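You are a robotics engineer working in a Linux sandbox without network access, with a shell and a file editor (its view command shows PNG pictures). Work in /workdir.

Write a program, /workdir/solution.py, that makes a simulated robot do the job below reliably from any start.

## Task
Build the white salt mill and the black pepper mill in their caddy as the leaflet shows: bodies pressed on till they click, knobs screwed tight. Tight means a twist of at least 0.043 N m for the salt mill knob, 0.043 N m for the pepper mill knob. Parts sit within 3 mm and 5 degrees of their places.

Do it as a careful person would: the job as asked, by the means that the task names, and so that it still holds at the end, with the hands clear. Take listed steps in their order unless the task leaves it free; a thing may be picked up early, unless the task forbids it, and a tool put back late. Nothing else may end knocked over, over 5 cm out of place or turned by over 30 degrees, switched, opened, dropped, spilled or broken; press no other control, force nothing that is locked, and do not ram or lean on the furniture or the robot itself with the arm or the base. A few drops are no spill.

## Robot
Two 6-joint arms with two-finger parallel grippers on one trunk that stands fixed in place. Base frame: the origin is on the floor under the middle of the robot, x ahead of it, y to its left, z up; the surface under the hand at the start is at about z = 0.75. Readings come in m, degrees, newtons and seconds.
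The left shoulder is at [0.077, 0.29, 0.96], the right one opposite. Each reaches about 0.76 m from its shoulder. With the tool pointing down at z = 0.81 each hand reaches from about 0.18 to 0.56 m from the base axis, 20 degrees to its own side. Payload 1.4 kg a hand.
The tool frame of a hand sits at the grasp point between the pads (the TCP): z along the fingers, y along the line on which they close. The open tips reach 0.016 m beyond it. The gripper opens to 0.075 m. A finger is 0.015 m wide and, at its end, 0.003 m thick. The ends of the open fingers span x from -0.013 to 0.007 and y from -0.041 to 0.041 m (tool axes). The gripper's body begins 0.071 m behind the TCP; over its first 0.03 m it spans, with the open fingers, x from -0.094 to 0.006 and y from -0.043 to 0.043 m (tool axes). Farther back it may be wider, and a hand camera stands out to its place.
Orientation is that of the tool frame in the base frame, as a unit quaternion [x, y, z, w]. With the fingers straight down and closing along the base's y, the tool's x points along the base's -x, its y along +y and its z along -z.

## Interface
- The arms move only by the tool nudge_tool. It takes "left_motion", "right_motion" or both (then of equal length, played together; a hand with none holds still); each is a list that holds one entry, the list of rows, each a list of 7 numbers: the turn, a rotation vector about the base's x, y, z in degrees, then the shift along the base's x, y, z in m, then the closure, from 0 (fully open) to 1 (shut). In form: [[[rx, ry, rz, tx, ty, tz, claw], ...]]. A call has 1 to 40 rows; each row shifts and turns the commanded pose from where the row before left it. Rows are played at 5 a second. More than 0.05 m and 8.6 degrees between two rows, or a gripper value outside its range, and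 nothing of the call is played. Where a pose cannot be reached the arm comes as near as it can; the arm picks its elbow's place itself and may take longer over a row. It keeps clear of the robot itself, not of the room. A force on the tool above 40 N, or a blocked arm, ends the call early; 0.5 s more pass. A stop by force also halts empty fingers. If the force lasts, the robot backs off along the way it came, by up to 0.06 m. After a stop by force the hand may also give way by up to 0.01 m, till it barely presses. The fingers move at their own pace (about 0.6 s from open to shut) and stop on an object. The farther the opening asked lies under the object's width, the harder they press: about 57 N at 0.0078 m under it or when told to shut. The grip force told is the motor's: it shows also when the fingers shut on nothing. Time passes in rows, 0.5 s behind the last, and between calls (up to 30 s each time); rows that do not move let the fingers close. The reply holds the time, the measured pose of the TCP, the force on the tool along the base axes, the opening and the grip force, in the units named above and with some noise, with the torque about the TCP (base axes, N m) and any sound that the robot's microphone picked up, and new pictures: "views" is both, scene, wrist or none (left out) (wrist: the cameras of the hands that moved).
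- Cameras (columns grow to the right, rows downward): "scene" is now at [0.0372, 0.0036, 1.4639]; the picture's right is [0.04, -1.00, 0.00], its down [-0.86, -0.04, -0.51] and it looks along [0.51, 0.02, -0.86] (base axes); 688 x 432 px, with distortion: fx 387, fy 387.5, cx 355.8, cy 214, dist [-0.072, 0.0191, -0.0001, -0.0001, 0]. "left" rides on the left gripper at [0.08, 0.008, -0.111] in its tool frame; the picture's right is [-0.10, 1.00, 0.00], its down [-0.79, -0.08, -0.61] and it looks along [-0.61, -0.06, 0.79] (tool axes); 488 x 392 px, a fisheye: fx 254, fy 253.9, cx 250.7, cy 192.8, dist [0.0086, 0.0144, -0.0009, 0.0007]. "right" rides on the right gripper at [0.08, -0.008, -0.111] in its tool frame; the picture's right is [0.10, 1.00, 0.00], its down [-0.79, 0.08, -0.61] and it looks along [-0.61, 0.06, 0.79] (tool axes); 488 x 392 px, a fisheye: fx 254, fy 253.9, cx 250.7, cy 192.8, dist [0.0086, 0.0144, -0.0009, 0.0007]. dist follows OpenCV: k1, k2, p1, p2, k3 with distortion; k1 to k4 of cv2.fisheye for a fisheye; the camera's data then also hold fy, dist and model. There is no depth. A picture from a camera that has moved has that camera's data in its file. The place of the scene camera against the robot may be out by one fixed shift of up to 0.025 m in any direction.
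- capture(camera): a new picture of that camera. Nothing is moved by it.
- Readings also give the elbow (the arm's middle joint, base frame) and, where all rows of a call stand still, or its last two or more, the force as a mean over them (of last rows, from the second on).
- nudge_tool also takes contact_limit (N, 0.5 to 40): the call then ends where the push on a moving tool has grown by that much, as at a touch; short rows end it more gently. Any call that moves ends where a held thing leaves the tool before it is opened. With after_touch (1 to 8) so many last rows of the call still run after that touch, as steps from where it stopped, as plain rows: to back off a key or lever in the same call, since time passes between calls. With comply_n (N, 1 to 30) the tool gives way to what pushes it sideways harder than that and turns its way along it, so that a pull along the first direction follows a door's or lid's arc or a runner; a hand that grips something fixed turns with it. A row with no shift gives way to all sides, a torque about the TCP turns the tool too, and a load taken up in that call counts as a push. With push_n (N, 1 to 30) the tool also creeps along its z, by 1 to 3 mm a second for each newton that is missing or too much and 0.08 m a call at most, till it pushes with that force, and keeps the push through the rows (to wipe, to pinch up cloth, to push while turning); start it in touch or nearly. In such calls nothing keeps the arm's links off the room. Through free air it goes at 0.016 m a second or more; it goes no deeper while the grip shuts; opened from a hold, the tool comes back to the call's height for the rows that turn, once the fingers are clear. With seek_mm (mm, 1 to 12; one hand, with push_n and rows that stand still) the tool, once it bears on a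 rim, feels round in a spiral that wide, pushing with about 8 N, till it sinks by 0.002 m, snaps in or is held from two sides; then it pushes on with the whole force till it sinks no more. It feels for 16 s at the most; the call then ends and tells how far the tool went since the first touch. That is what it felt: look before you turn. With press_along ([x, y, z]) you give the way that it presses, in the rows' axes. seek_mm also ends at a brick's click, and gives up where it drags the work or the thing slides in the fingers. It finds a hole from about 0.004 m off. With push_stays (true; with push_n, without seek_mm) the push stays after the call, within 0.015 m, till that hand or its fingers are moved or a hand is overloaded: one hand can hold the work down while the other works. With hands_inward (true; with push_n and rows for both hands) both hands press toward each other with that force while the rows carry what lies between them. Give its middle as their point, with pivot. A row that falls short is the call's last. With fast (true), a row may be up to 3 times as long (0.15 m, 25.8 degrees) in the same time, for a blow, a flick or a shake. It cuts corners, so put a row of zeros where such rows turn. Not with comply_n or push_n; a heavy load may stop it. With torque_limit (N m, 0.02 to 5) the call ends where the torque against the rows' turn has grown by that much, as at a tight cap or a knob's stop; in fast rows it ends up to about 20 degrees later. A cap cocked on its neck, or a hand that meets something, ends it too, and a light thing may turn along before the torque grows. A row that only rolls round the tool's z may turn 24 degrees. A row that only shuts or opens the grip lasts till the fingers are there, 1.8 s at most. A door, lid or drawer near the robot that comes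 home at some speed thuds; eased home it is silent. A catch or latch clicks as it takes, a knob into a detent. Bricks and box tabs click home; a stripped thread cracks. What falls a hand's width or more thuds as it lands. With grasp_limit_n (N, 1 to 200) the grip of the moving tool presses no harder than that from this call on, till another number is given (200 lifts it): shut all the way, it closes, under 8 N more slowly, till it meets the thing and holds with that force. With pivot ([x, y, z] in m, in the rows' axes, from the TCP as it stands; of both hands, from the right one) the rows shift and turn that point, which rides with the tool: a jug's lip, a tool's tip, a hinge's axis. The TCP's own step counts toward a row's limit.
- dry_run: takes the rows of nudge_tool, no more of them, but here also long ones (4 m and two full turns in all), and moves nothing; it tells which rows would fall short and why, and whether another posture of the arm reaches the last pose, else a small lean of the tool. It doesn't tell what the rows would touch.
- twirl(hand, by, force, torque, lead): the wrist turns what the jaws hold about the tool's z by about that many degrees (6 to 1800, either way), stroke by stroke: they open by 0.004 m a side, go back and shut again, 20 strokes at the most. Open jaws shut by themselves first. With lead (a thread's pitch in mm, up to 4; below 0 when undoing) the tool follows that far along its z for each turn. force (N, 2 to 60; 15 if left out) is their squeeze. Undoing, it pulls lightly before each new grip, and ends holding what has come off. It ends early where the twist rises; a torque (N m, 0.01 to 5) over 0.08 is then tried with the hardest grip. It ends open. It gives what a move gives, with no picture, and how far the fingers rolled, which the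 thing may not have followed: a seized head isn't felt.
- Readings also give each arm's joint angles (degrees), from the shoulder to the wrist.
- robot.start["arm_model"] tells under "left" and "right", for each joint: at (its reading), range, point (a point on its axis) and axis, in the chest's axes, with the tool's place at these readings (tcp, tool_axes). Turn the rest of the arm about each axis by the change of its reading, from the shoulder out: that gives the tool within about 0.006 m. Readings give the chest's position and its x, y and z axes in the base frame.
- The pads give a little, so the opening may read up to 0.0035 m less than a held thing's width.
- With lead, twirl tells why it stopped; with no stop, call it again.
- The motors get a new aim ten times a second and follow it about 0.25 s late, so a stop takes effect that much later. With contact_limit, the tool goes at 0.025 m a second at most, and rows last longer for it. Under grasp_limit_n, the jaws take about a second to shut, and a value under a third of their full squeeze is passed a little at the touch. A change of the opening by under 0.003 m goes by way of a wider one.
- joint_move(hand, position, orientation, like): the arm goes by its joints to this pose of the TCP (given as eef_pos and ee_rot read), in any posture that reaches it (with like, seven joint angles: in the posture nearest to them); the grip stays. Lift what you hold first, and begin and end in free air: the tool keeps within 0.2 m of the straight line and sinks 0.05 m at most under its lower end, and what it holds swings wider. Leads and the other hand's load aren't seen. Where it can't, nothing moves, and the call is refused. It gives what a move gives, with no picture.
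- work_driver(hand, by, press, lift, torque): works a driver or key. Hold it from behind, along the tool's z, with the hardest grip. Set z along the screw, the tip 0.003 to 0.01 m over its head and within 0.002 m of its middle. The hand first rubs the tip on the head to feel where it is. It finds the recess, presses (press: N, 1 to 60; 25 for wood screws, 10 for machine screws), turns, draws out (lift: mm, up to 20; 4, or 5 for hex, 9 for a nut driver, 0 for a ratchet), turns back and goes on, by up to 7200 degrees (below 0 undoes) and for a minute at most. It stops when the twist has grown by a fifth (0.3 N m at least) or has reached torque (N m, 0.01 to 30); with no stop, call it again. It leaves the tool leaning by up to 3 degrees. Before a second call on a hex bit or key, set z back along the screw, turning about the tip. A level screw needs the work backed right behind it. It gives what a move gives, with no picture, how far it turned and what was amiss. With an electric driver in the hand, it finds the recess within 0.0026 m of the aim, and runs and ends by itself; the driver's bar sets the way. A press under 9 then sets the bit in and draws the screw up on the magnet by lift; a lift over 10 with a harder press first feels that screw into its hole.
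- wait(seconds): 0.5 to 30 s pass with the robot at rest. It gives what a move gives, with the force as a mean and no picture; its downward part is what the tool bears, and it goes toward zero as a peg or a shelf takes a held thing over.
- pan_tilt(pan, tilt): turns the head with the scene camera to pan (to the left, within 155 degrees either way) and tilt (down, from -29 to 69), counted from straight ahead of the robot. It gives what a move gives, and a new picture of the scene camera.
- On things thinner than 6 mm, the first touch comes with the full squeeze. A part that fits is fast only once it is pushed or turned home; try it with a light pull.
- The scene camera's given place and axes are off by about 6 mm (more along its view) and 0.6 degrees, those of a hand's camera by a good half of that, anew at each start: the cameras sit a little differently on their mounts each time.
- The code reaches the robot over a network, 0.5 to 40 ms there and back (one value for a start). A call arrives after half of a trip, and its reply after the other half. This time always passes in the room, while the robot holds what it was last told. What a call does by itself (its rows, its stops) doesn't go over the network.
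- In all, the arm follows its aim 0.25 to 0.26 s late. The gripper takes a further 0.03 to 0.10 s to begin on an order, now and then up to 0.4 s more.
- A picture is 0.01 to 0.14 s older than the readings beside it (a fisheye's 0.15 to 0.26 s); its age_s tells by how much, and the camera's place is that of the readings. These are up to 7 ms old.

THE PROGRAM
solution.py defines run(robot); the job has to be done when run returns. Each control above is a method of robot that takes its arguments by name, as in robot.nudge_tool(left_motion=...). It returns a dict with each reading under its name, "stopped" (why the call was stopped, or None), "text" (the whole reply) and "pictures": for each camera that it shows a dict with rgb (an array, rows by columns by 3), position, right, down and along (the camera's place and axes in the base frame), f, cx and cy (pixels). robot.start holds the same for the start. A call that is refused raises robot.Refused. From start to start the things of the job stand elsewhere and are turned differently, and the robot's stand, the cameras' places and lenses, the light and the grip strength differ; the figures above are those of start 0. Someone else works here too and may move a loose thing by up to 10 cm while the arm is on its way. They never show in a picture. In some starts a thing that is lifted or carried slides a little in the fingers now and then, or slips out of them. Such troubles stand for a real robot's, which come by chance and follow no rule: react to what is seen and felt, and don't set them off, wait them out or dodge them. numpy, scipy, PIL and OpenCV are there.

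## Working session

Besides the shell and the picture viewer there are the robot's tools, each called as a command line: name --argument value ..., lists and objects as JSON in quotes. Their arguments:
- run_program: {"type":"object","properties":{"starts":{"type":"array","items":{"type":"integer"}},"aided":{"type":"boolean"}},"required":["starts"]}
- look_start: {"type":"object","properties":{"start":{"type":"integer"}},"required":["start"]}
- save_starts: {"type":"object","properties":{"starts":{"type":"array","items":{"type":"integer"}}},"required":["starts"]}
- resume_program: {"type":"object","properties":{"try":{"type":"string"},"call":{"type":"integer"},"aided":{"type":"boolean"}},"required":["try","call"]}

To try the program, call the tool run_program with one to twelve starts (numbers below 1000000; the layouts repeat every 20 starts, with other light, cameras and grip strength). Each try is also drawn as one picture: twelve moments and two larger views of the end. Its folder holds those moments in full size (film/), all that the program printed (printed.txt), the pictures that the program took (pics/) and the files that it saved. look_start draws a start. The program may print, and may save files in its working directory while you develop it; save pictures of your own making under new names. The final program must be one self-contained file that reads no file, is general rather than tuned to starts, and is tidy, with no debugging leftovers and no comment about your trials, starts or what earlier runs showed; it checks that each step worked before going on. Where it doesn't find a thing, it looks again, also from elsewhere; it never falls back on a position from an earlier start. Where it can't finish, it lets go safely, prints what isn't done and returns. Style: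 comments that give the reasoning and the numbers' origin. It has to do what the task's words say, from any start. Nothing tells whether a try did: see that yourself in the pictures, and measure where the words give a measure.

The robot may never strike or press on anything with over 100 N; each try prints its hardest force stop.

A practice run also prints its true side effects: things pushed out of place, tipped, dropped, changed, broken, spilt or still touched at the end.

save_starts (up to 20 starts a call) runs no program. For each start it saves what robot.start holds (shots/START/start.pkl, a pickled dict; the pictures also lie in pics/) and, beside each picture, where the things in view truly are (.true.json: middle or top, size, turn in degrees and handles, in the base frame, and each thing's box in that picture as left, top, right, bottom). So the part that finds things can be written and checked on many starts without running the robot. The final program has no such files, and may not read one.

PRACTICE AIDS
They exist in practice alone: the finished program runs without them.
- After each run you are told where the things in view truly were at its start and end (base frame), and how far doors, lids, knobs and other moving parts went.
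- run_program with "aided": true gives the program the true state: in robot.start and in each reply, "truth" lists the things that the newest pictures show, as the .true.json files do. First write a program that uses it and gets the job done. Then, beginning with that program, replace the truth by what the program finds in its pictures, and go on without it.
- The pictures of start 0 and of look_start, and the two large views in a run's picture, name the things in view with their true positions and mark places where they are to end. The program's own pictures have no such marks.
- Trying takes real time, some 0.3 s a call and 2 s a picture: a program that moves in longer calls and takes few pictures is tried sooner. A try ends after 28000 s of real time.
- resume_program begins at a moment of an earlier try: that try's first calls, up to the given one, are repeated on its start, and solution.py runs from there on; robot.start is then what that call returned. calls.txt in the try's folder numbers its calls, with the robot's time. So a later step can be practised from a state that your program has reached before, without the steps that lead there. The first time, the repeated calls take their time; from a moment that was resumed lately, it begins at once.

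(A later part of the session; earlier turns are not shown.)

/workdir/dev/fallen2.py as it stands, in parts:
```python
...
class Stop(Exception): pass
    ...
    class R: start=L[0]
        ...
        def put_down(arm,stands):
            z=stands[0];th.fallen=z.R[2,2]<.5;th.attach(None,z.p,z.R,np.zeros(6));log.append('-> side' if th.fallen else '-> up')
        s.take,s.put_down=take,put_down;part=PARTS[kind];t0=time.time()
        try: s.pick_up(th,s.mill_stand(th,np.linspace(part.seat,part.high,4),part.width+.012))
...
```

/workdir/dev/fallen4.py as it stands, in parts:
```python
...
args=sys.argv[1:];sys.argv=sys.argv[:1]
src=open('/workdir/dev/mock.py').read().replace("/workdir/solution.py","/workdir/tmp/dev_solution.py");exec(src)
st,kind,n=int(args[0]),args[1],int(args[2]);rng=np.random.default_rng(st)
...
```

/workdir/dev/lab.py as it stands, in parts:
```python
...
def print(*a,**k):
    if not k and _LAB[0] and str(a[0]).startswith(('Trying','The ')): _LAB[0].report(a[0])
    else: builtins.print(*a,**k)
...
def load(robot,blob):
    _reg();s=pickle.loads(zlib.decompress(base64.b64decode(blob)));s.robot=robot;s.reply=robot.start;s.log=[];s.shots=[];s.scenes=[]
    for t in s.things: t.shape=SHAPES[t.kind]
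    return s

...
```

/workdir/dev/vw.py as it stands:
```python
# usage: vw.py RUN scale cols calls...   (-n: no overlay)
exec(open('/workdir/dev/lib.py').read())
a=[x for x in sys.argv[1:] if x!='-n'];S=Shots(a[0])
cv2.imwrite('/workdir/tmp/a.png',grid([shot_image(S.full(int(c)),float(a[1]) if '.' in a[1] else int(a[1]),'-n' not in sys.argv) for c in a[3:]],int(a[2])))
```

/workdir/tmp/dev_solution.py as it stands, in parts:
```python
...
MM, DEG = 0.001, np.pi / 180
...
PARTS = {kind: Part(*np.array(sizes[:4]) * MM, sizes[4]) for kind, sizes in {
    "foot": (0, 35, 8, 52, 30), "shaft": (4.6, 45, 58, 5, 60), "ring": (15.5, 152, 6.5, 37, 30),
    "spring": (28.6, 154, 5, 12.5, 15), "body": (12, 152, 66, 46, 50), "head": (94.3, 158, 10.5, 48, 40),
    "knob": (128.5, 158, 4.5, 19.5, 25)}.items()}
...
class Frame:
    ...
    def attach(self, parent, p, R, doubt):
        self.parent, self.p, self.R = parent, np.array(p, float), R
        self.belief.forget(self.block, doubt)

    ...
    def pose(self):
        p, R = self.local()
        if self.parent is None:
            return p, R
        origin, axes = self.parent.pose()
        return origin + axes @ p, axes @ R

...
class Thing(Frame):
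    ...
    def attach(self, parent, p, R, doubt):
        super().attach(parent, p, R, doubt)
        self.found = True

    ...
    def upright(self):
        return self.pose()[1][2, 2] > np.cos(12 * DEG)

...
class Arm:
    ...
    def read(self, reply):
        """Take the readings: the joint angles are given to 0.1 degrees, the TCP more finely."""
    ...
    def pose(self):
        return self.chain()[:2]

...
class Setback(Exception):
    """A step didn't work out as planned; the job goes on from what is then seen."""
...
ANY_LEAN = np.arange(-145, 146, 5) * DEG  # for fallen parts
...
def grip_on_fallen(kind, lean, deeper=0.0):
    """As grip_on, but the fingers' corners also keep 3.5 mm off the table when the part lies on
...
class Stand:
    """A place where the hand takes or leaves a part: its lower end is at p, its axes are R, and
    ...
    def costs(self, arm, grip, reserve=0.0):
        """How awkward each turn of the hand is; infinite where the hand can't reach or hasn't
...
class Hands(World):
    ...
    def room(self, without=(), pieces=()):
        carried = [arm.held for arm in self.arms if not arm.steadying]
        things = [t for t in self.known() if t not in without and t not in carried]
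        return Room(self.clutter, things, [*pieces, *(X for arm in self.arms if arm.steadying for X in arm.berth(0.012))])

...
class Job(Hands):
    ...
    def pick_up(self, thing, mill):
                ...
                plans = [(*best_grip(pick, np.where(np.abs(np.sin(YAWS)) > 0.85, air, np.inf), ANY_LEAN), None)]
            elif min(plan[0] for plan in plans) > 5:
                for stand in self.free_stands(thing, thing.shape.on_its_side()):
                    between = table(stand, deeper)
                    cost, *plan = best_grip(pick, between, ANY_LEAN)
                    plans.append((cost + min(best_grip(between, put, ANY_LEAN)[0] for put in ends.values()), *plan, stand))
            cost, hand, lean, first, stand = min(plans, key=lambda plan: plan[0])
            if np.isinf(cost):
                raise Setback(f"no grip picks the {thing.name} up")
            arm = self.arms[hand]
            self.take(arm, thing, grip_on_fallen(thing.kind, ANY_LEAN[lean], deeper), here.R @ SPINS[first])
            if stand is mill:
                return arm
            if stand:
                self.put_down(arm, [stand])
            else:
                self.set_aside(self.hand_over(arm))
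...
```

```bash
cd /workdir; cut -c1-230 runs/032_start128/log.txt | sed -n '40,260p'
```

```text
rest(left) [11 t33]
 look 12 r [-0.5  0.9  0.2] [0.4 0.  0.2] lag0.2 w74.9 cpu0.1  
  audit [] missing []
fit(salt head) [12 t37]
seek(caddy salt head) [12 t37]
take(left salt head) [12 t37]
surround left salt head lean 50 yaw -67 [12]
rest(right) [12 t37]
rest(right) [13 t44]
 look 14 l [ 1.4 -0.2  2.8] [ 0.  -0.4  0.1] lag0.9 w70.0 cpu0.2 she:79 | salt head err [10.7 -1.4  0. ] tilt 0/0.0
 look 15 l [-2.4 -1.8 -2. ] [ 0.1  0.4 -0.1] lag0.2 w70.0 cpu0.1 she:62 | salt head err [10.5 -1.6  0. ] tilt 0/0.0
  steer 3 [-2.   1.2 -1.5] [1.1 0.1 0.5]
  shut left w46.0 F [-2.5  0.2  0.1] other F [ 1.  -0.1  0.4]
 look 21 l [-2.1 -0.3 -2.3] [ 0.   0.5 -0.1] lag1.3 w46.0 cpu0.2 she:67 | salt head err [ 9.9 -1.2  0.1] tilt 2/2.1 inhand [-1.  -8.5  3.9]
DROP salt head 0.012
carry(left) [21 t59]
rest(right) [21 t59]
 look 22 l [ 1.4 -0.6  1.1] [-0.1 -0.4  0.1] lag0.5 w46.0 cpu0.1 she:71 | salt head err [ 9.4 -0.4  0.7] tilt 98/99.8 inhand [-0.5  7.2 12.4]
 look 23 l [-1.2  0.3 -0.8] [ 0.1  0.2 -0. ] lag0.2 w46.0 cpu0.1 she:70 | salt head err [ 8.7 -0.5 -0.4] tilt 98/100.2 inhand [-0.2  6.6 11.6]
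let_go(left) [23 t70]
SETBACK 24 Trying to fit the salt head: dropped on purpose.
withdraw() [24 t72]
let_go(left) [24 t72]
 look 26 l [-0.3 -0.1 -0.1] [ 0.   0.1 -0. ] lag0.1 w74.8 cpu0.1  
rest(left) [26 t78]
overview() [27 t81]
  found salt head [369.5  16.6 750. ]
  audit ['caddy', 'holder', 'salt foot', 'pepper foot', 'salt ring', 'pepper ring', 'salt spring', 'pepper spring', 'salt body', 'pepper body', 'pepper head', 'salt knob', 'pepper knob'] missing []
fit(salt head) [28 t82]
seek(caddy salt head) [28 t82]
hunt salt head 28
rest(right) [28 t82]
 look 29 l [-0.3  0.6 -0.3] [ 0.1  0.1 -0. ] lag0.9 w74.8 cpu0.2  
  audit [] missing []
rest(right) [29 t85]
 look 30 l [-0.  -0.5 -0.3] [-0.  0.  0.] lag0.5 w74.8 cpu0.1  
  audit [] missing []
rest(right) [30 t88]
 look 31 l [ 0.3  0.6 -0.3] [ 0.1 -0.   0. ] lag0.3 w74.8 cpu0.2  
  audit [] missing []
rest(right) [31 t92]
 look 32 l [ 0.2 -0.   0.2] [ 0.  -0.1 -0. ] lag0.4 w74.8 cpu0.2  
  audit [] missing []
rest(left) [32 t96]
 look 34 r [-0.1 -0.2 -0. ] [ 0. -0.  0.] lag0.2 w74.9 cpu0.2  
  audit [] missing []
rest(left) [34 t102]
 look 35 r [0.5 0.2 0.1] [ 0.1 -0.1 -0.1] lag0.0 w74.9 cpu0.2 she:37 
  audit [] missing []
rest(left) [35 t104]
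 look 36 r [-0.1 -0.6 -0.1] [-0.   0.  -0.1] lag0.5 w74.9 cpu0.2 pfo:36 
  audit [] missing []
rest(left) [36 t108]
 look 37 r [-0.2  0.1 -0. ] [0.1 0.1 0. ] lag0.2 w74.9 cpu0.2  
  audit [] missing []
  merit 0.68 of 490 places, 8 views
LAY 37 salt head [366.8  17.2 766.7] tilt 175 az 64 | true (180, -76.0, 0) [ 8.8 -0.8 -0.3]
rest(left) [37 t112]
 look 38 r [-1.1 -2.8  0.8] [ 0.1 -0.1 -0.1] lag0.3 w74.9 cpu0.2 pfo:36 
rest(right) [38 t118]
 look 40 l [-0.7 -0.5 -1.2] [ 0.1  0.  -0. ] lag0.3 w74.8 cpu0.2 pfo:36 
rest(left) [40 t126]
 look 42 r [-0.1  0.2  0.1] [-0.1 -0.1  0.1] lag0.2 w74.9 cpu0.2 pfo:33 
  merit 0.61 of 128 places, 3 views
LAY 42 salt head [366.9  16.5 766.7] tilt 176 az 66 | true (180, -76.0, 0) [ 8.9 -1.5 -0.3]
 hunted cpu 9 True
take(right salt head) [42 t136]
surround right salt head lean -135 yaw -99 [42]
rest(left) [42 t136]
rest(left) [42 t136]
 look 43 r [-0.3  0.1 -0. ] [-0.  -0.1  0. ] lag0.2 w70.2 cpu0.2 pfo:39 she:88 | salt head err [ 8.5 -1.7 -0.5] tilt 180/178.0
 look 44 r [ 0.4 -1.1 -0.3] [-0.1  0.  -0.2] lag0.3 w70.2 cpu0.2 pfo:36 she:65 | salt head err [ 8.5 -1.6 -0.6] tilt 180/178.1
  steer 3 [ 1.3 -0.1  1. ] [ 0.6 -0.6 -0.1]
  shut right w46.4 F [-0.  -0.2  0.3] other F [ 0.  -0.5 -0.9]
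  SLIDE salt head [-0.2  0.   0.2] [0. 2. 0.]
 look 49 r [-1.3  0.3 -0.6] [-0.   0.2  0.1] lag0.2 w46.4 cpu0.3 she:63 | salt head err [ 8.7 -0.7 -0.7] tilt 179/179.4 inhand [ 4.7  8.9 12.8]
hand_over right 49
carry(right) [49 t153]
rest(left) [49 t153]
 look 50 r [ 0.2 -0.   0.6] [ 0.1 -0.1 -0.1] lag0.5 w46.4 cpu0.3 she:63 | salt head err [ 8.9 -1.1  0.4] tilt 90/90.1 inhand [13.5 -0.9 14.6]
take(left salt head) [50 t159]
surround left salt head lean -20 yaw -108 [50]
 look 51 l [-0.1 -0.6  0.6] [-0.1 -0.1 -0.1] lag0.0 w69.7 cpu0.1 she:79 | salt head err [ 9.3 -1.2  0.9] tilt 90/90.2 inhand [13.9 -1.4 14.9]
 look 52 l [-0.2 -0.2 -0.3] [-0.   0.  -0.1] lag0.3 w69.7 cpu0.1 she:71 | salt head err [ 9.  -1.5  1.3] tilt 90/90.2 inhand [13.7 -1.8 15.1]
  steer 1 [ 0.  -0.3 -1. ] [ 0.4  0.5 -0.4]
  shut left w46.2 F [-0.4 -0.3 -0. ] other F [-0.1  0.2 -2. ]
let_go(right) [54 t168]
 look 57 l [ 0.2  0.4 -0.8] [0.1 0.1 0.1] lag0.5 w46.2 cpu0.1 she:82 | salt head err [ 8.2 -0.6  0.9] tilt 89/87.7 inhand [ 1.5 -5.4  3.5]
rest(left) [57 t174]
 handed 58 | salt head err [8.9 0.4 0.2] tilt 21/19.4 inhand [ 7.3 -0.4  9.1]
put_down(left) [58 t177]
carry(left) [58 t177]
rest(right) [58 t177]
 look 60 l [-0.1 -0.  -0.8] [-0.1  0.  -0.1] lag0.2 w46.2 cpu0.1 she:73 | salt head err [ 8.9 -0.4 -0.4] tilt 2/0.8 inhand [ 5.6 -5.1 10.7]
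 look 61 l [-0.8 -0.2 -0.4] [-0.   0.1 -0.1] lag-0.1 w46.2 cpu0.1 she:82 | salt head err [ 9.1 -0.7 -0.1] tilt 1/0.5 inhand [ 5.9 -4.9 11.1]
 look 62 l [-0.1  0.   0. ] [-0.  0. -0.] lag0.3 w46.2 cpu0.1 she:84 | salt head err [ 8.7 -1.1 -0.1] tilt 1/0.2 inhand [ 5.9 -4.4 10.9]
let_go(left) [62 t189]
 look 64 l [-0.5  0.5 -0.5] [ 0.   0.  -0.1] lag0.8 w66.6 cpu0.1 she:73 | salt head err [ 8.9 -1.3  0. ] tilt 0/0.0
PUT salt head meant 0 true 0 0 [ 8.9 -1.3  0. ]
RESULT salt head tilt 0 age 0 err [ 8.9 -1.3  0. ]
fit(pepper head) [64 t193]
seek(caddy pepper head) [64 t193]
take(right pepper head) [64 t193]
surround right pepper head lean -45 yaw -98 [64]
rest(left) [64 t193]
rest(left) [65 t199]
 look 66 r [ 0.9 -0.2  0.2] [-0.1 -0.2  0. ] lag0.7 w70.7 cpu0.1 phe:71 | pepper head err [ 7.9 -4.   0. ] tilt 0/0.0
 look 67 r [-0.2 -0.1 -0.3] [ 0.1  0.1 -0.1] lag0.3 w70.7 cpu0.1 phe:63 | pepper head err [ 7.8 -3.9  0. ] tilt 0/0.0
  steer 3 [0.7 0.  1.7] [-0.9  0.4 -0.1]
  shut right w46.2 F [-0.2 -0.1  0.2] other F [ 1.7 -0.9  0.5]
 look 72 r [ 0.2 -0.9 -0.5] [-0.1 -0.  -0.1] lag0.7 w46.2 cpu0.2 phe:63 | pepper head err [ 7.9 -3.1  0.3] tilt 1/0.5 inhand [-1.5 -8.3 14.6]
DROP pepper head 0.004
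carry(right) [72 t212]
rest(left) [72 t212]
 look 74 r [-0.4  0.1 -0.4] [-0.  -0.1  0.1] lag0.4 w46.0 cpu0.3 phe:62 | pepper head err [ 8.  -1.5 -0.7] tilt 100/99.3 inhand [-0.8  6.7  8.6]
 look 75 r [-0.   0.8  0.4] [ 0.  -0.2  0.2] lag1.0 w46.0 cpu0.2 phe:65 | pepper head err [ 8.  -1.8 -0.9] tilt 100/99.1 inhand [-1.   6.9  8.7]
let_go(right) [75 t224]
SETBACK 76 Trying to fit the pepper head: dropped on purpose.
withdraw() [76 t226]
let_go(right) [76 t226]
 look 78 r [-0.5 -0.5 -1. ] [-0.2  0.1  0. ] lag0.7 w75.1 cpu0.2  
rest(right) [78 t232]
overview() [79 t236]
  found pepper head [344.1 -43.  750. ]
  audit ['caddy', 'holder', 'salt foot', 'pepper foot', 'salt ring', 'pepper ring', 'salt spring', 'pepper spring', 'salt body', 'pepper body', 'salt head', 'salt knob', 'pepper knob'] missing []
fit(pepper head) [80 t237]
seek(caddy pepper head) [80 t237]
hunt pepper head 80
rest(right) [80 t237]
 look 81 l [-0.3  0.4  0. ] [ 0.1  0.1 -0. ] lag0.2 w66.6 cpu0.2  
  audit [] missing []
rest(right) [81 t240]
 look 82 l [ 0.2 -0.3 -0.2] [ 0. -0.  0.] lag0.2 w66.6 cpu0.1  
  audit [] missing []
rest(right) [82 t242]
 look 83 l [-0.1  0.4 -0.3] [0.1 0.  0. ] lag0.6 w66.6 cpu0.1  
  audit [] missing []
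rest(right) [83 t246]
 look 84 l [0.2 0.  0.4] [ 0.  -0.1 -0. ] lag0.1 w66.6 cpu0.2  
  audit [] missing []
rest(left) [84 t250]
 look 86 r [-0.1 -0.2  0. ] [-0.1  0.   0. ] lag0.5 w75.1 cpu0.2 phe:32 
  found pepper head [342.4 -38.4 750. ]
  audit ['pepper head'] missing []
rest(left) [86 t256]
 look 87 r [-0.   0.2  0. ] [ 0.   0.  -0.1] lag0.1 w75.1 cpu0.2 phe:38 
  audit [] missing []
rest(left) [87 t258]
 look 88 r [ 0.1 -0.3 -0.2] [-0.   0.  -0.1] lag0.2 w75.1 cpu0.2 phe:39 
  audit [] missing []
rest(left) [88 t262]
 look 89 r [ 0.2  0.3 -0.1] [ 0.1 -0.   0. ] lag0.2 w75.1 cpu0.1 phe:31 
  audit ['pepper head'] missing []
  merit 0.66 of 457 places, 8 views
LAY 89 pepper head [343.1 -42.3 773.8] tilt 90 az -135 | true (92, -134.0, 0) [ 8.1 -2.3 -0.2]
rest(right) [89 t266]
 look 91 l [-0.   0.1 -0.4] [0.  0.1 0. ] lag0.4 w75.3 cpu0.2 pfo:37 
rest(left) [91 t275]
 look 93 r [ 0.2 -0.7 -0.6] [-0.1 -0.  -0. ] lag0.2 w75.1 cpu0.2  
rest(right) [93 t282]
 look 95 l [-0.2  0.5 -1. ] [0.2 0.1 0. ] lag0.6 w75.3 cpu0.1  
  merit 0.67 of 128 places, 3 views
LAY 95 pepper head [342.9 -42.5 773.4] tilt 92 az -134 | true (92, -134.0, 0) [ 7.9 -2.5 -0.6]
 hunted cpu 9 True
take(right pepper head) [95 t292]
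surround right pepper head lean -40 yaw -134 [95]
rest(left) [95 t292]
rest(left) [96 t301]
 look 97 r [ 0.4 -0.2 -0.1] [-0.  -0.1 -0. ] lag0.6 w70.0 cpu0.2 phe:84 | pepper head err [ 7.3 -2.5 -0.2] tilt 92/91.9
 look 98 r [0.3 0.3 0.2] [ 0.1 -0.1 -0. ] lag0.7 w70.0 cpu0.2 phe:71 | pepper head err [ 7.6 -2.3 -0.5] tilt 92/91.9
  steer 2 [-0.   0.4 -0.7] [ 0.  -0.3  0.8]
  shut right w45.9 F [-0.1 -0.3  0.1] other F [ 0.7 -0.1  0.7]
 look 102 r [-0.7  0.1 -0.3] [-0.1  0.   0.2] lag0.2 w45.9 cpu0.2 phe:72 | pepper head err [ 6.9 -2.5 -0.3] tilt 91/91.0 inhand [0.6 6.7 6.7]
put_down(right) [102 t315]
carry(right) [102 t315]
rest(left) [102 t315]
 look 103 r [0.6 0.2 0.1] [ 0.1 -0.2  0. ] lag0.5 w45.9 cpu0.1 phe:68 | pepper head err [ 8.1 -1.8  1.1] tilt 1/0.8 inhand [ 4.7 -1.4 15.4]
 look 104 r [ 0.6 -0.2 -0.5] [-0.  -0.1 -0.1] lag0.2 w45.9 cpu0.2 phe:59 | pepper head err [ 8.4 -1.1  1.3] tilt 1/0.8 inhand [ 4.5 -2.1 15.5]
 look 105 r [ 0.2  0.2 -0.1] [ 0.  -0.  -0.1] lag0.4 w45.9 cpu0.2 phe:56 | pepper head err [ 7.7 -1.4  0.9] tilt 1/0.6 inhand [ 4.4 -1.6 14.8]
let_go(right) [105 t325]
 look 107 r [-0.2 -0.   0.1] [-0. -0. -0.] lag0.2 w66.1 cpu0.2 pfo:38 phe:57 | pepper head err [ 8.1 -1.5  0. ] tilt 0/0.0
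PUT pepper head meant 0 true 0 0 [ 8.1 -1.5  0. ]
RESULT pepper head tilt 0 age 0 err [ 8.1 -1.5  0. ]
fit(salt ring) [107 t329]
seek(caddy salt ring) [107 t329]
take(left salt ring) [107 t329]
surround left salt ring lean -145 yaw 0 [107]
rest(right) [107 t329]
rest(right) [108 t341]
SETBACK 108 Trying to fit the salt ring: no clear way for the left hand.
withdraw() [108 t341]
overview() [108 t341]
  audit ['caddy', 'holder', 'salt foot', 'pepper foot', 'salt ring', 'pepper ring', 'salt spring', 'pepper spring', 'salt body', 'pepper body', 'salt head', 'pepper head', 'salt knob', 'pepper knob'] missing []
fit(salt ring) [109 t342]
seek(caddy salt ring) [109 t342]
take(left salt ring) [109 t342]
surround left salt ring lean -145 yaw 0 [109]
rest(right) [109 t342]
rest(right) [109 t342]
SETBACK 109 Trying to fit the salt ring: no clear way for the left hand.
withdraw() [109 t342]
overview() [109 t342]
  audit ['caddy', 'holder', 'salt foot', 'pepper foot', 'salt ring', 'pepper ring', 'salt spring', 'pepper spring', 'salt body', 'pepper body', 'salt head', 'pepper head', 'salt knob', 'pepper knob'] missing []
fit(salt ring) [110 t351]
seek(caddy salt ring) [110 t351]
take(left salt ring) [110 t351]
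surround left salt ring lean -145 yaw 0 [110]
rest(right) [110 t351]
rest(right) [110 t351]
SETBACK 110 Trying to fit the salt ring: no clear way for the left hand.
withdraw() [110 t351]
overview() [110 t351]
  audit ['caddy', 'holder', 'salt foot', 'pepper foot', 'salt ring', 'pepper ring', 'salt spring', 'pepper spring', 'salt body', 'pepper body', 'salt head', 'pepper head', 'salt knob', 'pepper knob'] missing []
fit(salt ring) [111 t361]
seek(caddy salt ring) [111 t361]
take(left salt ring) [111 t361]
surround left salt ring lean -145 yaw 0 [111]
rest(right) [111 t361]
rest(right) [111 t361]
SETBACK 111 Trying to fit the salt ring: no clear way for the left hand.
GIVEN UP salt ring
```

View /workdir/runs/032_start128/film.png

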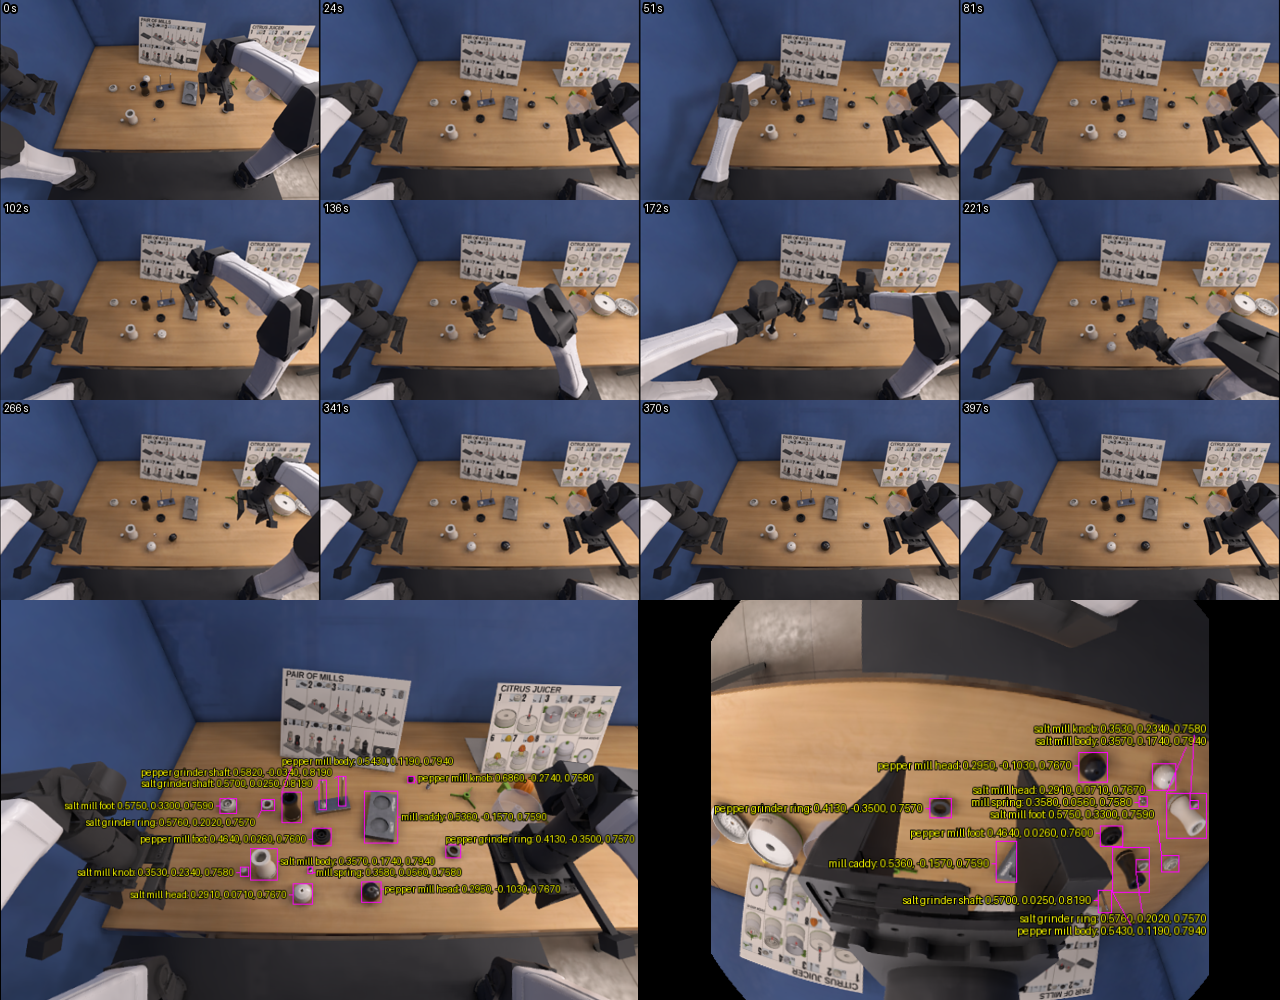

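```bash
cd /workdir; python3 - <<'E'
import pickle,numpy as np
L=pickle.load(open('runs/032_start128/log.pkl','rb'));last=None
for k,r in enumerate(L):
    for t in r.get('truth',[]):
        if t['name']=='pepper mill foot' and (t['centre'],t['yaw'],t['tilt'])!=last:
            last=(t['centre'],t['yaw'],t['tilt']);print(k,r['time'],last)
E
python3 dev/vw.py 032_start128 1 3 22 23 26 50 51 52; grep -n "MOVED" runs/032_start128/log.txt
```

```text
0 0.0 ([0.46, 0.029, 0.759], 110.0, 0)
24 72.2 ([0.462, 0.028, 0.76], 112.0, 0)
25 73.5 ([0.464, 0.026, 0.76], 112.0, 0)
```

View /workdir/tmp/a.png

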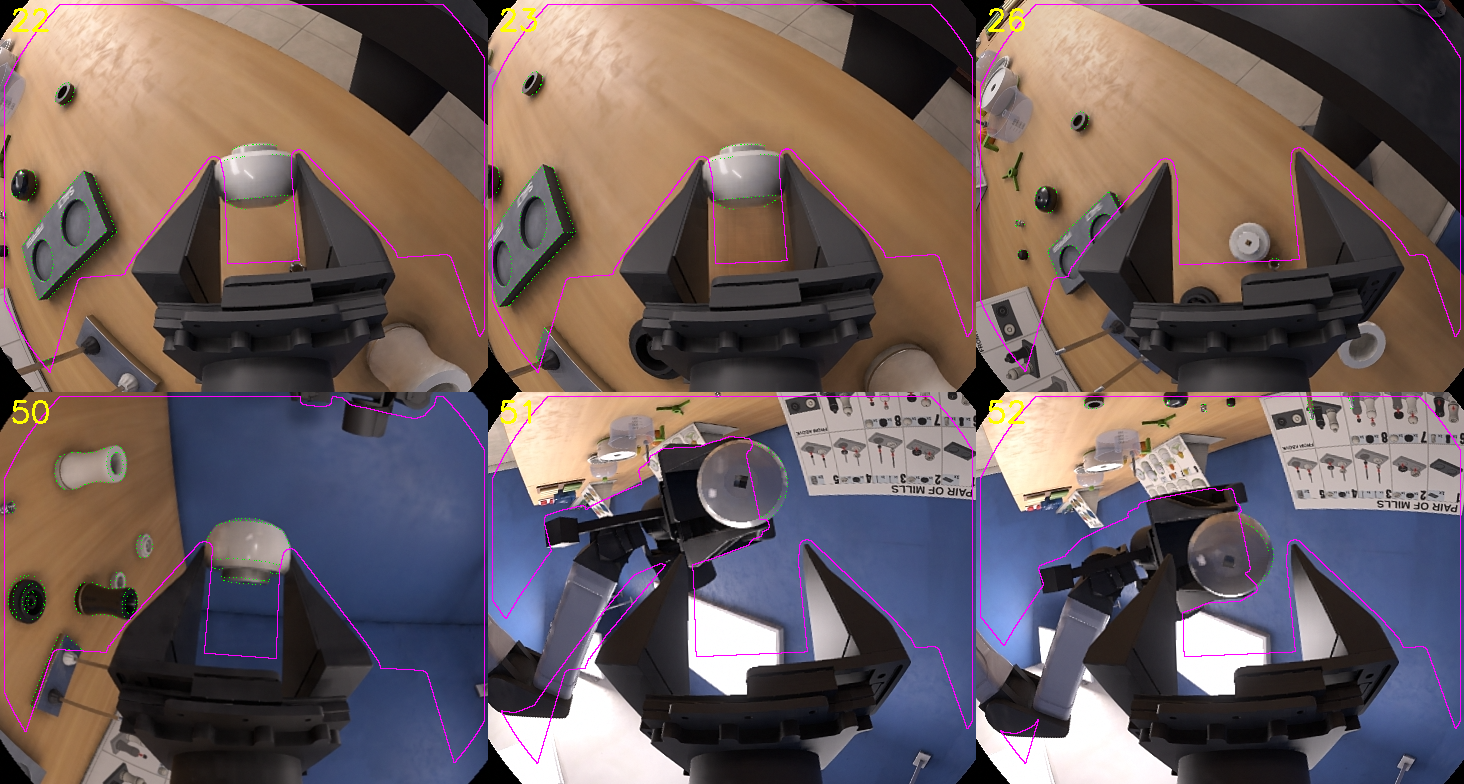

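```bash
cd /workdir; export OMP_NUM_THREADS=1; (for k in shaft ring; do python3 dev/fallen4.py 102 $k 6; done > tmp/o1.txt & for k in body knob foot; do python3 dev/fallen4.py 107 $k 4; done > tmp/o2.txt; wait) 2>&1; cut -c1-250 tmp/o1.txt tmp/o2.txt
python3 - <<'E'
s=open('/workdir/dev/fallen2.py').read()
s=s.replace("th.fallen=z.R[2,2]<.5;th.attach(None,z.p,z.R,np.zeros(6));log.append('-> side' if th.fallen else '-> up')","th.attach(None,z.p,z.R,np.zeros(6));log.append('-> up' if th.upright() else '-> side')")
s=s.replace("s.take,s.put_down=take,put_down;","s.take,s.put_down=take,put_down;s.hand_over=lambda a:log.append('HANDOVER');s.set_aside=lambda a:th.attach(None,th.p,np.eye(3),np.zeros(6));")
open('/workdir/dev/fallen2.py','w').write(s)
E
(python3 dev/fallen2.py 120 121 122 123 > tmp/o1.txt & python3 dev/fallen2.py 124 125 126 > tmp/o2.txt; wait) 2>&1; cut -c1-200 tmp/o1.txt tmp/o2.txt
```

```text
102 salt shaft [672. 123. 757.] az 246 FAIL no grip picks the salt shaft up calls 4 2s
102 pepper shaft [561.  35. 757.] az 87 left Lu -45 az -93 at [561.  42. 768.] calls 11 1s
102 salt shaft [554.   8. 757.] az 85 left Lu -45 az -95 at [554.  15. 768.] calls 11 1s
102 pepper shaft [611. -75. 757.] az 237 right Lu -45 az 57 at [ 591. -105.  766.] calls 11 1s
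102 salt shaft [569.  50. 757.] az 106 FAIL no grip picks the salt shaft up calls 4 2s
102 pepper shaft [640. -54. 757.] az 321 FAIL no grip picks the pepper shaft up calls 4 2s
102 salt ring [467. 374. 757.] az 246 left Lu 145 az -91 at [467. 378. 769.] right Lu -25 az 75 at [ 394.  -22. 1023.] DOWN calls 28 5s
102 pepper ring [ 436. -188.  757.] az 87 right Lu -135 az 35 at [ 431. -191.  769.] left Lu -0 az -75 at [ 394.   20. 1020.] DOWN calls 27 5s
102 salt ring [317. 342. 757.] az 333 left Lu -135 az -57 at [314. 347. 769.] right Lu -0 az 75 at [ 395.  -20. 1020.] DOWN calls 27 5s
102 pepper ring [ 488. -187.  757.] az 267 right Lu -135 az 42 at [ 484. -191.  769.] left Lu -0 az -75 at [ 394.   20. 1020.] DOWN calls 27 5s
102 salt ring [429. 109. 757.] az 178 left Lu -135 az -47 at [425. 114. 769.] right Lu -0 az 75 at [ 395.  -20. 1020.] DOWN calls 27 5s
102 pepper ring [ 520. -158.  757.] az 27 right Lu -135 az 102 at [ 521. -163.  769.] left Lu -0 az -75 at [ 394.   20. 1020.] DOWN calls 28 5s
107 salt body [581. 228. 775.] az 294 left Lu 110 az -66 at [590. 207. 782.] right Lu -55 az 90 at [300. 104. 780.] DOWN DOWN calls 28 6s
107 pepper body [530. -91. 775.] az 260 right Lu -55 az 80 at [ 524. -127.  780.] DOWN calls 17 2s
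107 salt body [555. 164. 775.] az 122 left Lu -45 az -58 at [536. 196. 779.] DOWN calls 17 2s
107 pepper body [ 493. -136.  775.] az 190 right Lu -45 az 10 at [ 456. -142.  779.] DOWN calls 17 2s
107 salt knob [361. 165. 760.] az 177 right Lu -40 az -3 at [349. 166. 768.] DOWN calls 18 4s
107 pepper knob [ 378. -212.  760.] az 294 right Lu 50 az 114 at [ 382. -221.  769.] DOWN calls 17 3s
107 salt knob [458. 303. 760.] az 257 left Lu -40 az 77 at [455. 292. 768.] DOWN calls 17 3s
107 pepper knob [414. -58. 760.] az 331 right Lu 75 az 151 at [420. -61. 769.] right Lu 50 az -60 at [ 365. -131.  769.] DOWN DOWN calls 27 7s
107 salt foot [348. 257. 760.] az 294 left Lu -140 az -74 at [347. 262. 769.] right Lu -25 az 45 at [ 383.  -17. 1023.] DOWN calls 27 5s
107 pepper foot [ 642. -219.  760.] az 257 right Lu -140 az 62 at [ 640. -224.  769.] left Lu -20 az -45 at [ 383.   17. 1023.] DOWN calls 27 5s
107 salt foot [388. 162. 760.] az 260 right Lu -140 az 50 at [384. 158. 769.] left Lu -20 az -45 at [ 383.   17. 1023.] DOWN calls 27 5s
107 pepper foot [ 569. -226.  760.] az 122 right Lu -135 az 24 at [ 564. -229.  769.] left Lu 5 az -75 at [ 394.   22. 1019.] DOWN calls 27 5s
120 salt shaft 17 [621. 114. 819.] left Lu 50 hand 35 1s
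120 salt head 180 [457. 307. 768.] left Lu -140 hand 48 HANDOVER 2s
120 pepper shaft 91 [548.  17. 773.] right Lu -40 hand 50 0s
120 salt body 91 [354. 153. 775.] left Lu -60 hand 33 -> up 2s
121 salt foot 17 [450. -60. 767.] left Lu 15 hand 27 -> up 2s
121 salt head 35 [ 559. -158.  774.] right Lu -25 hand 15 -> up 2s
121 pepper shaft 21 [ 606. -226.  819.] right Lu 45 hand 25 1s
121 pepper ring 180 [464. -97. 757.] right Lu -145 hand 41 HANDOVER 3s
121 salt body 91 [452. 108. 776.] left Lu -45 hand 45 -> up 2s
121 pepper body 91 [ 669. -489.  776.] right Lu -35 hand 53 -> up 2s
122 salt shaft 86 [511.  63. 764.] right Lu -40 hand 46 0s
122 salt head 180 [389.  -7. 767.] left Lu -135 hand 47 HANDOVER 3s
122 pepper head 156 [ 544. -122.  771.] FAIL no grip picks the pepper head up 2s
122 salt body 91 [373. 297. 774.] left Lu -65 hand 27 -> up 1s
122 pepper body 91 [291. -55. 774.] right Lu -60 hand 31 -> up 2s
123 salt shaft 94 [419. -78. 757.] FAIL no grip picks the salt shaft up 1s
123 pepper shaft 82 [ 519. -194.  768.] right Lu -35 hand 48 1s
123 pepper ring 47 [ 463. -258.  767.] FAIL no grip picks the pepper ring up 2s
123 pepper head 180 [456.  73. 767.] left Lu -135 hand 48 HANDOVER 3s
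123 pepper body 91 [ 438. -314.  775.] right Lu -45 hand 46 -> up 2s
123 pepper knob 88 [ 514. -303.  764.] FAIL no grip picks the pepper knob up 4s
124 salt head 180 [663.  90. 767.] left Lu -135 hand 46 HANDOVER 2s
124 pepper shaft 91 [305. -58. 771.] right Lu -60 hand 30 1s
124 pepper head 180 [ 490. -209.  767.] left Lu -135 hand 47 HANDOVER 2s
124 salt body 91 [460. 324. 775.] left Lu -45 hand 47 -> up 2s
125 pepper shaft 89 [545. -28. 764.] right Lu -45 hand 42 0s
125 pepper ring 29 [ 537. -155.  762.] FAIL no grip picks the pepper ring up 2s
125 pepper head 180 [ 454. -192.  767.] left Lu -135 hand 43 HANDOVER 3s
125 salt body 91 [366. 125. 775.] left Lu -110 hand -20 -> side right Lu -45 hand 47 -> up 5s
126 salt shaft 94 [475.  38. 757.] left Lu -50 hand 45 1s
126 pepper head 180 [ 682. -133.  766.] right Lu -140 hand 47 HANDOVER 3s
126 salt body 96 [479. 130. 788.] right Lu -35 hand 58 -> up 2s
```

```bash
cd /workdir; export OMP_NUM_THREADS=1; sed 's/^            if np.isinf(cost):\n                raise Setback(f"no grip picks/XX/' tmp/dev_solution.py > /dev/null; python3 - <<'E'
s=open('/workdir/tmp/dev_solution.py').read()
s=s.replace('''                raise Setback(f"no grip picks the {thing.name} up")''','''                builtins.print('  pick',pick.min(),'leans',ANY_LEAN[np.isfinite(pick.min(axis=(0,2)))]/DEG,'deeper',deeper,'ends',[ANY_LEAN[np.isfinite(e.min(axis=(0,2)))]/DEG for e in ends.values()][:1],'plans',len(plans))
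                raise Setback(f"no grip picks the {thing.name} up")''')
open('/workdir/tmp/dev_solution.py','w').write(s)
E
python3 dev/fallen4.py 102 shaft 6 | cut -c1-330 & python3 dev/fallen2.py 122 123 125 | grep -B1 FAIL | cut -c1-330; wait
```

```text
  pick inf leans [] deeper 0.0 ends [array([-75., -70., -65., -60., -55., -50., -45., -40., -35., -30., -25., -20., -15., -10.,  -5.,   0.,  15.,  20.,  25.,  30.,  35.,  40.,  45.,  50.,  55.,  60.,  65.,  70.,  75.])] plans 39
102 salt shaft [672. 123. 757.] az 246 FAIL no grip picks the salt shaft up calls 4 2s
102 pepper shaft [561.  35. 757.] az 87 left Lu -45 az -93 at [561.  42. 768.] calls 11 1s
102 salt shaft [554.   8. 757.] az 85 left Lu -45 az -95 at [554.  15. 768.] calls 11 1s
102 pepper shaft [611. -75. 757.] az 237 right Lu -45 az 57 at [ 591. -105.  766.] calls 11 1s
  pick inf leans [] deeper 0.0 ends [array([-75., -70., -65., -60., -55., -50., -45., -40., -35., -30., -25., -20., -15., -10.,  -5.,   0.,  15.,  20.,  25.,  30.,  35.,  40.,  45.,  50.,  55.,  60.,  65.,  70.,  75.])] plans 36
102 salt shaft [569.  50. 757.] az 106 FAIL no grip picks the salt shaft up calls 4 2s
  pick inf leans [] deeper 0.0 ends [array([-75., -70., -65., -60., -55., -50., -45., -40., -35., -30., -25., -20., -15., -10.,  -5.,   0.,   5.,  10.,  15.,  20.,  25.,  30.,  35.,  40.,  45.,  50.,  55.,  60.,  65.,  70.,  75.])] plans 36
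102 pepper shaft [640. -54. 757.] az 321 FAIL no grip picks the pepper shaft up calls 4 2s
  pick inf leans [] deeper 0.0 ends [array([-45., -40., -35., -30., -25., -20., -15., -10.,  -5.,   0.,   5.,  10.,  15.,  20.,  25.,  30.,  35.,  40.,  45.,  50.])] plans 1
122 pepper head 156 [ 544. -122.  771.] FAIL no grip picks the pepper head up 3s
--
  pick inf leans [] deeper 0.0 ends [array([-65., -60., -55., -50., -45., -40., -35., -30., -25., -20., -15., -10.,  20.,  25.,  30.,  35.,  40.,  45.,  50.,  55.,  60.,  65.,  70.,  75.])] plans 35
123 salt shaft 94 [419. -78. 757.] FAIL no grip picks the salt shaft up 2s
--
  pick inf leans [] deeper 0.0 ends [array([-40., -35., -30., -25., -20., -15., -10.,  -5.,   0.,   5.,  10.,  15.,  20.,  25.,  30.,  35.,  40.,  45.,  50.])] plans 1
123 pepper ring 47 [ 463. -258.  767.] FAIL no grip picks the pepper ring up 3s
--
  pick inf leans [] deeper 0.0 ends [array([-40., -35., -30., -25., -20., -15., -10.,  -5.,   0.,   5.,  10.,  15.,  20.,  25.,  30.,  35.,  40.,  45.,  50.])] plans 56
123 pepper knob 88 [ 514. -303.  764.] FAIL no grip picks the pepper knob up 4s
--
  pick inf leans [] deeper 0.0 ends [array([-40., -35., -30., -25., -20., -15., -10.,  -5.,   0.,   5.,  10.,  15.,  20.,  25.,  30.,  35.,  40.,  45.,  50.])] plans 1
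125 pepper ring 29 [ 537. -155.  762.] FAIL no grip picks the pepper ring up 3s
```

```bash
cd /workdir; export OMP_NUM_THREADS=1; python3 - <<'E'
s=open('/workdir/tmp/dev_solution.py').read()
s=s.replace('''                builtins.print('  pick',pick.min(),''','''                def tr(sp,res,rises=(0,.02,.045),own=False):
                    p,R=thing.pose();slabs=[self.caddy,self.holder]
                    st=Stand(p,rises,PARTS[thing.kind].width+sp,self.room([thing]+slabs*own),R=R)
                    return '%.1f'%min(st.costs(a,grip_on_fallen(thing.kind,l,d*MM),res).min() for a in self.arms for l in ANY_LEAN for d in ([0,15,30,-15,-30,-45,-60] if shaft else [0,-3,-6,3]))
                builtins.print('  tries',tr(.022,1),tr(.01,1),tr(.022,0),tr(.01,0),tr(.022,1,own=True))
                0 and builtins.print('  pick',pick.min(),''')
open('/workdir/tmp/dev_solution.py','w').write(s)
E
python3 dev/fallen4.py 102 shaft 10 | grep -B1 FAIL| cut -c1-330 & python3 dev/fallen2.py 122 123 125 | grep -B1 FAIL | cut -c1-330; wait
```

```text
  tries inf inf inf inf inf
102 salt shaft [672. 123. 757.] az 246 FAIL no grip picks the salt shaft up calls 4 3s
--
  tries inf 2.1 inf 2.1 0.5
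102 salt shaft [569.  50. 757.] az 106 FAIL no grip picks the salt shaft up calls 4 3s
  tries 0.4 0.4 0.4 0.4 0.4
102 pepper shaft [640. -54. 757.] az 321 FAIL no grip picks the pepper shaft up calls 4 3s
--
  tries inf 2.2 inf 2.2 0.5
102 salt shaft [545. -43. 757.] az 90 FAIL no grip picks the salt shaft up calls 4 3s
  tries inf inf inf inf inf
122 pepper head 156 [ 544. -122.  771.] FAIL no grip picks the pepper head up 4s
--
  tries 1.4 1.3 1.4 1.3 1.4
123 salt shaft 94 [419. -78. 757.] FAIL no grip picks the salt shaft up 3s
--
  tries 1.3 1.4 1.2 1.3 0.0
123 pepper ring 47 [ 463. -258.  767.] FAIL no grip picks the pepper ring up 3s
--
  tries inf inf 2.3 2.5 0.0
123 pepper knob 88 [ 514. -303.  764.] FAIL no grip picks the pepper knob up 5s
--
  tries 2.1 2.0 1.4 2.0 0.0
125 pepper ring 29 [ 537. -155.  762.] FAIL no grip picks the pepper ring up 4s
```

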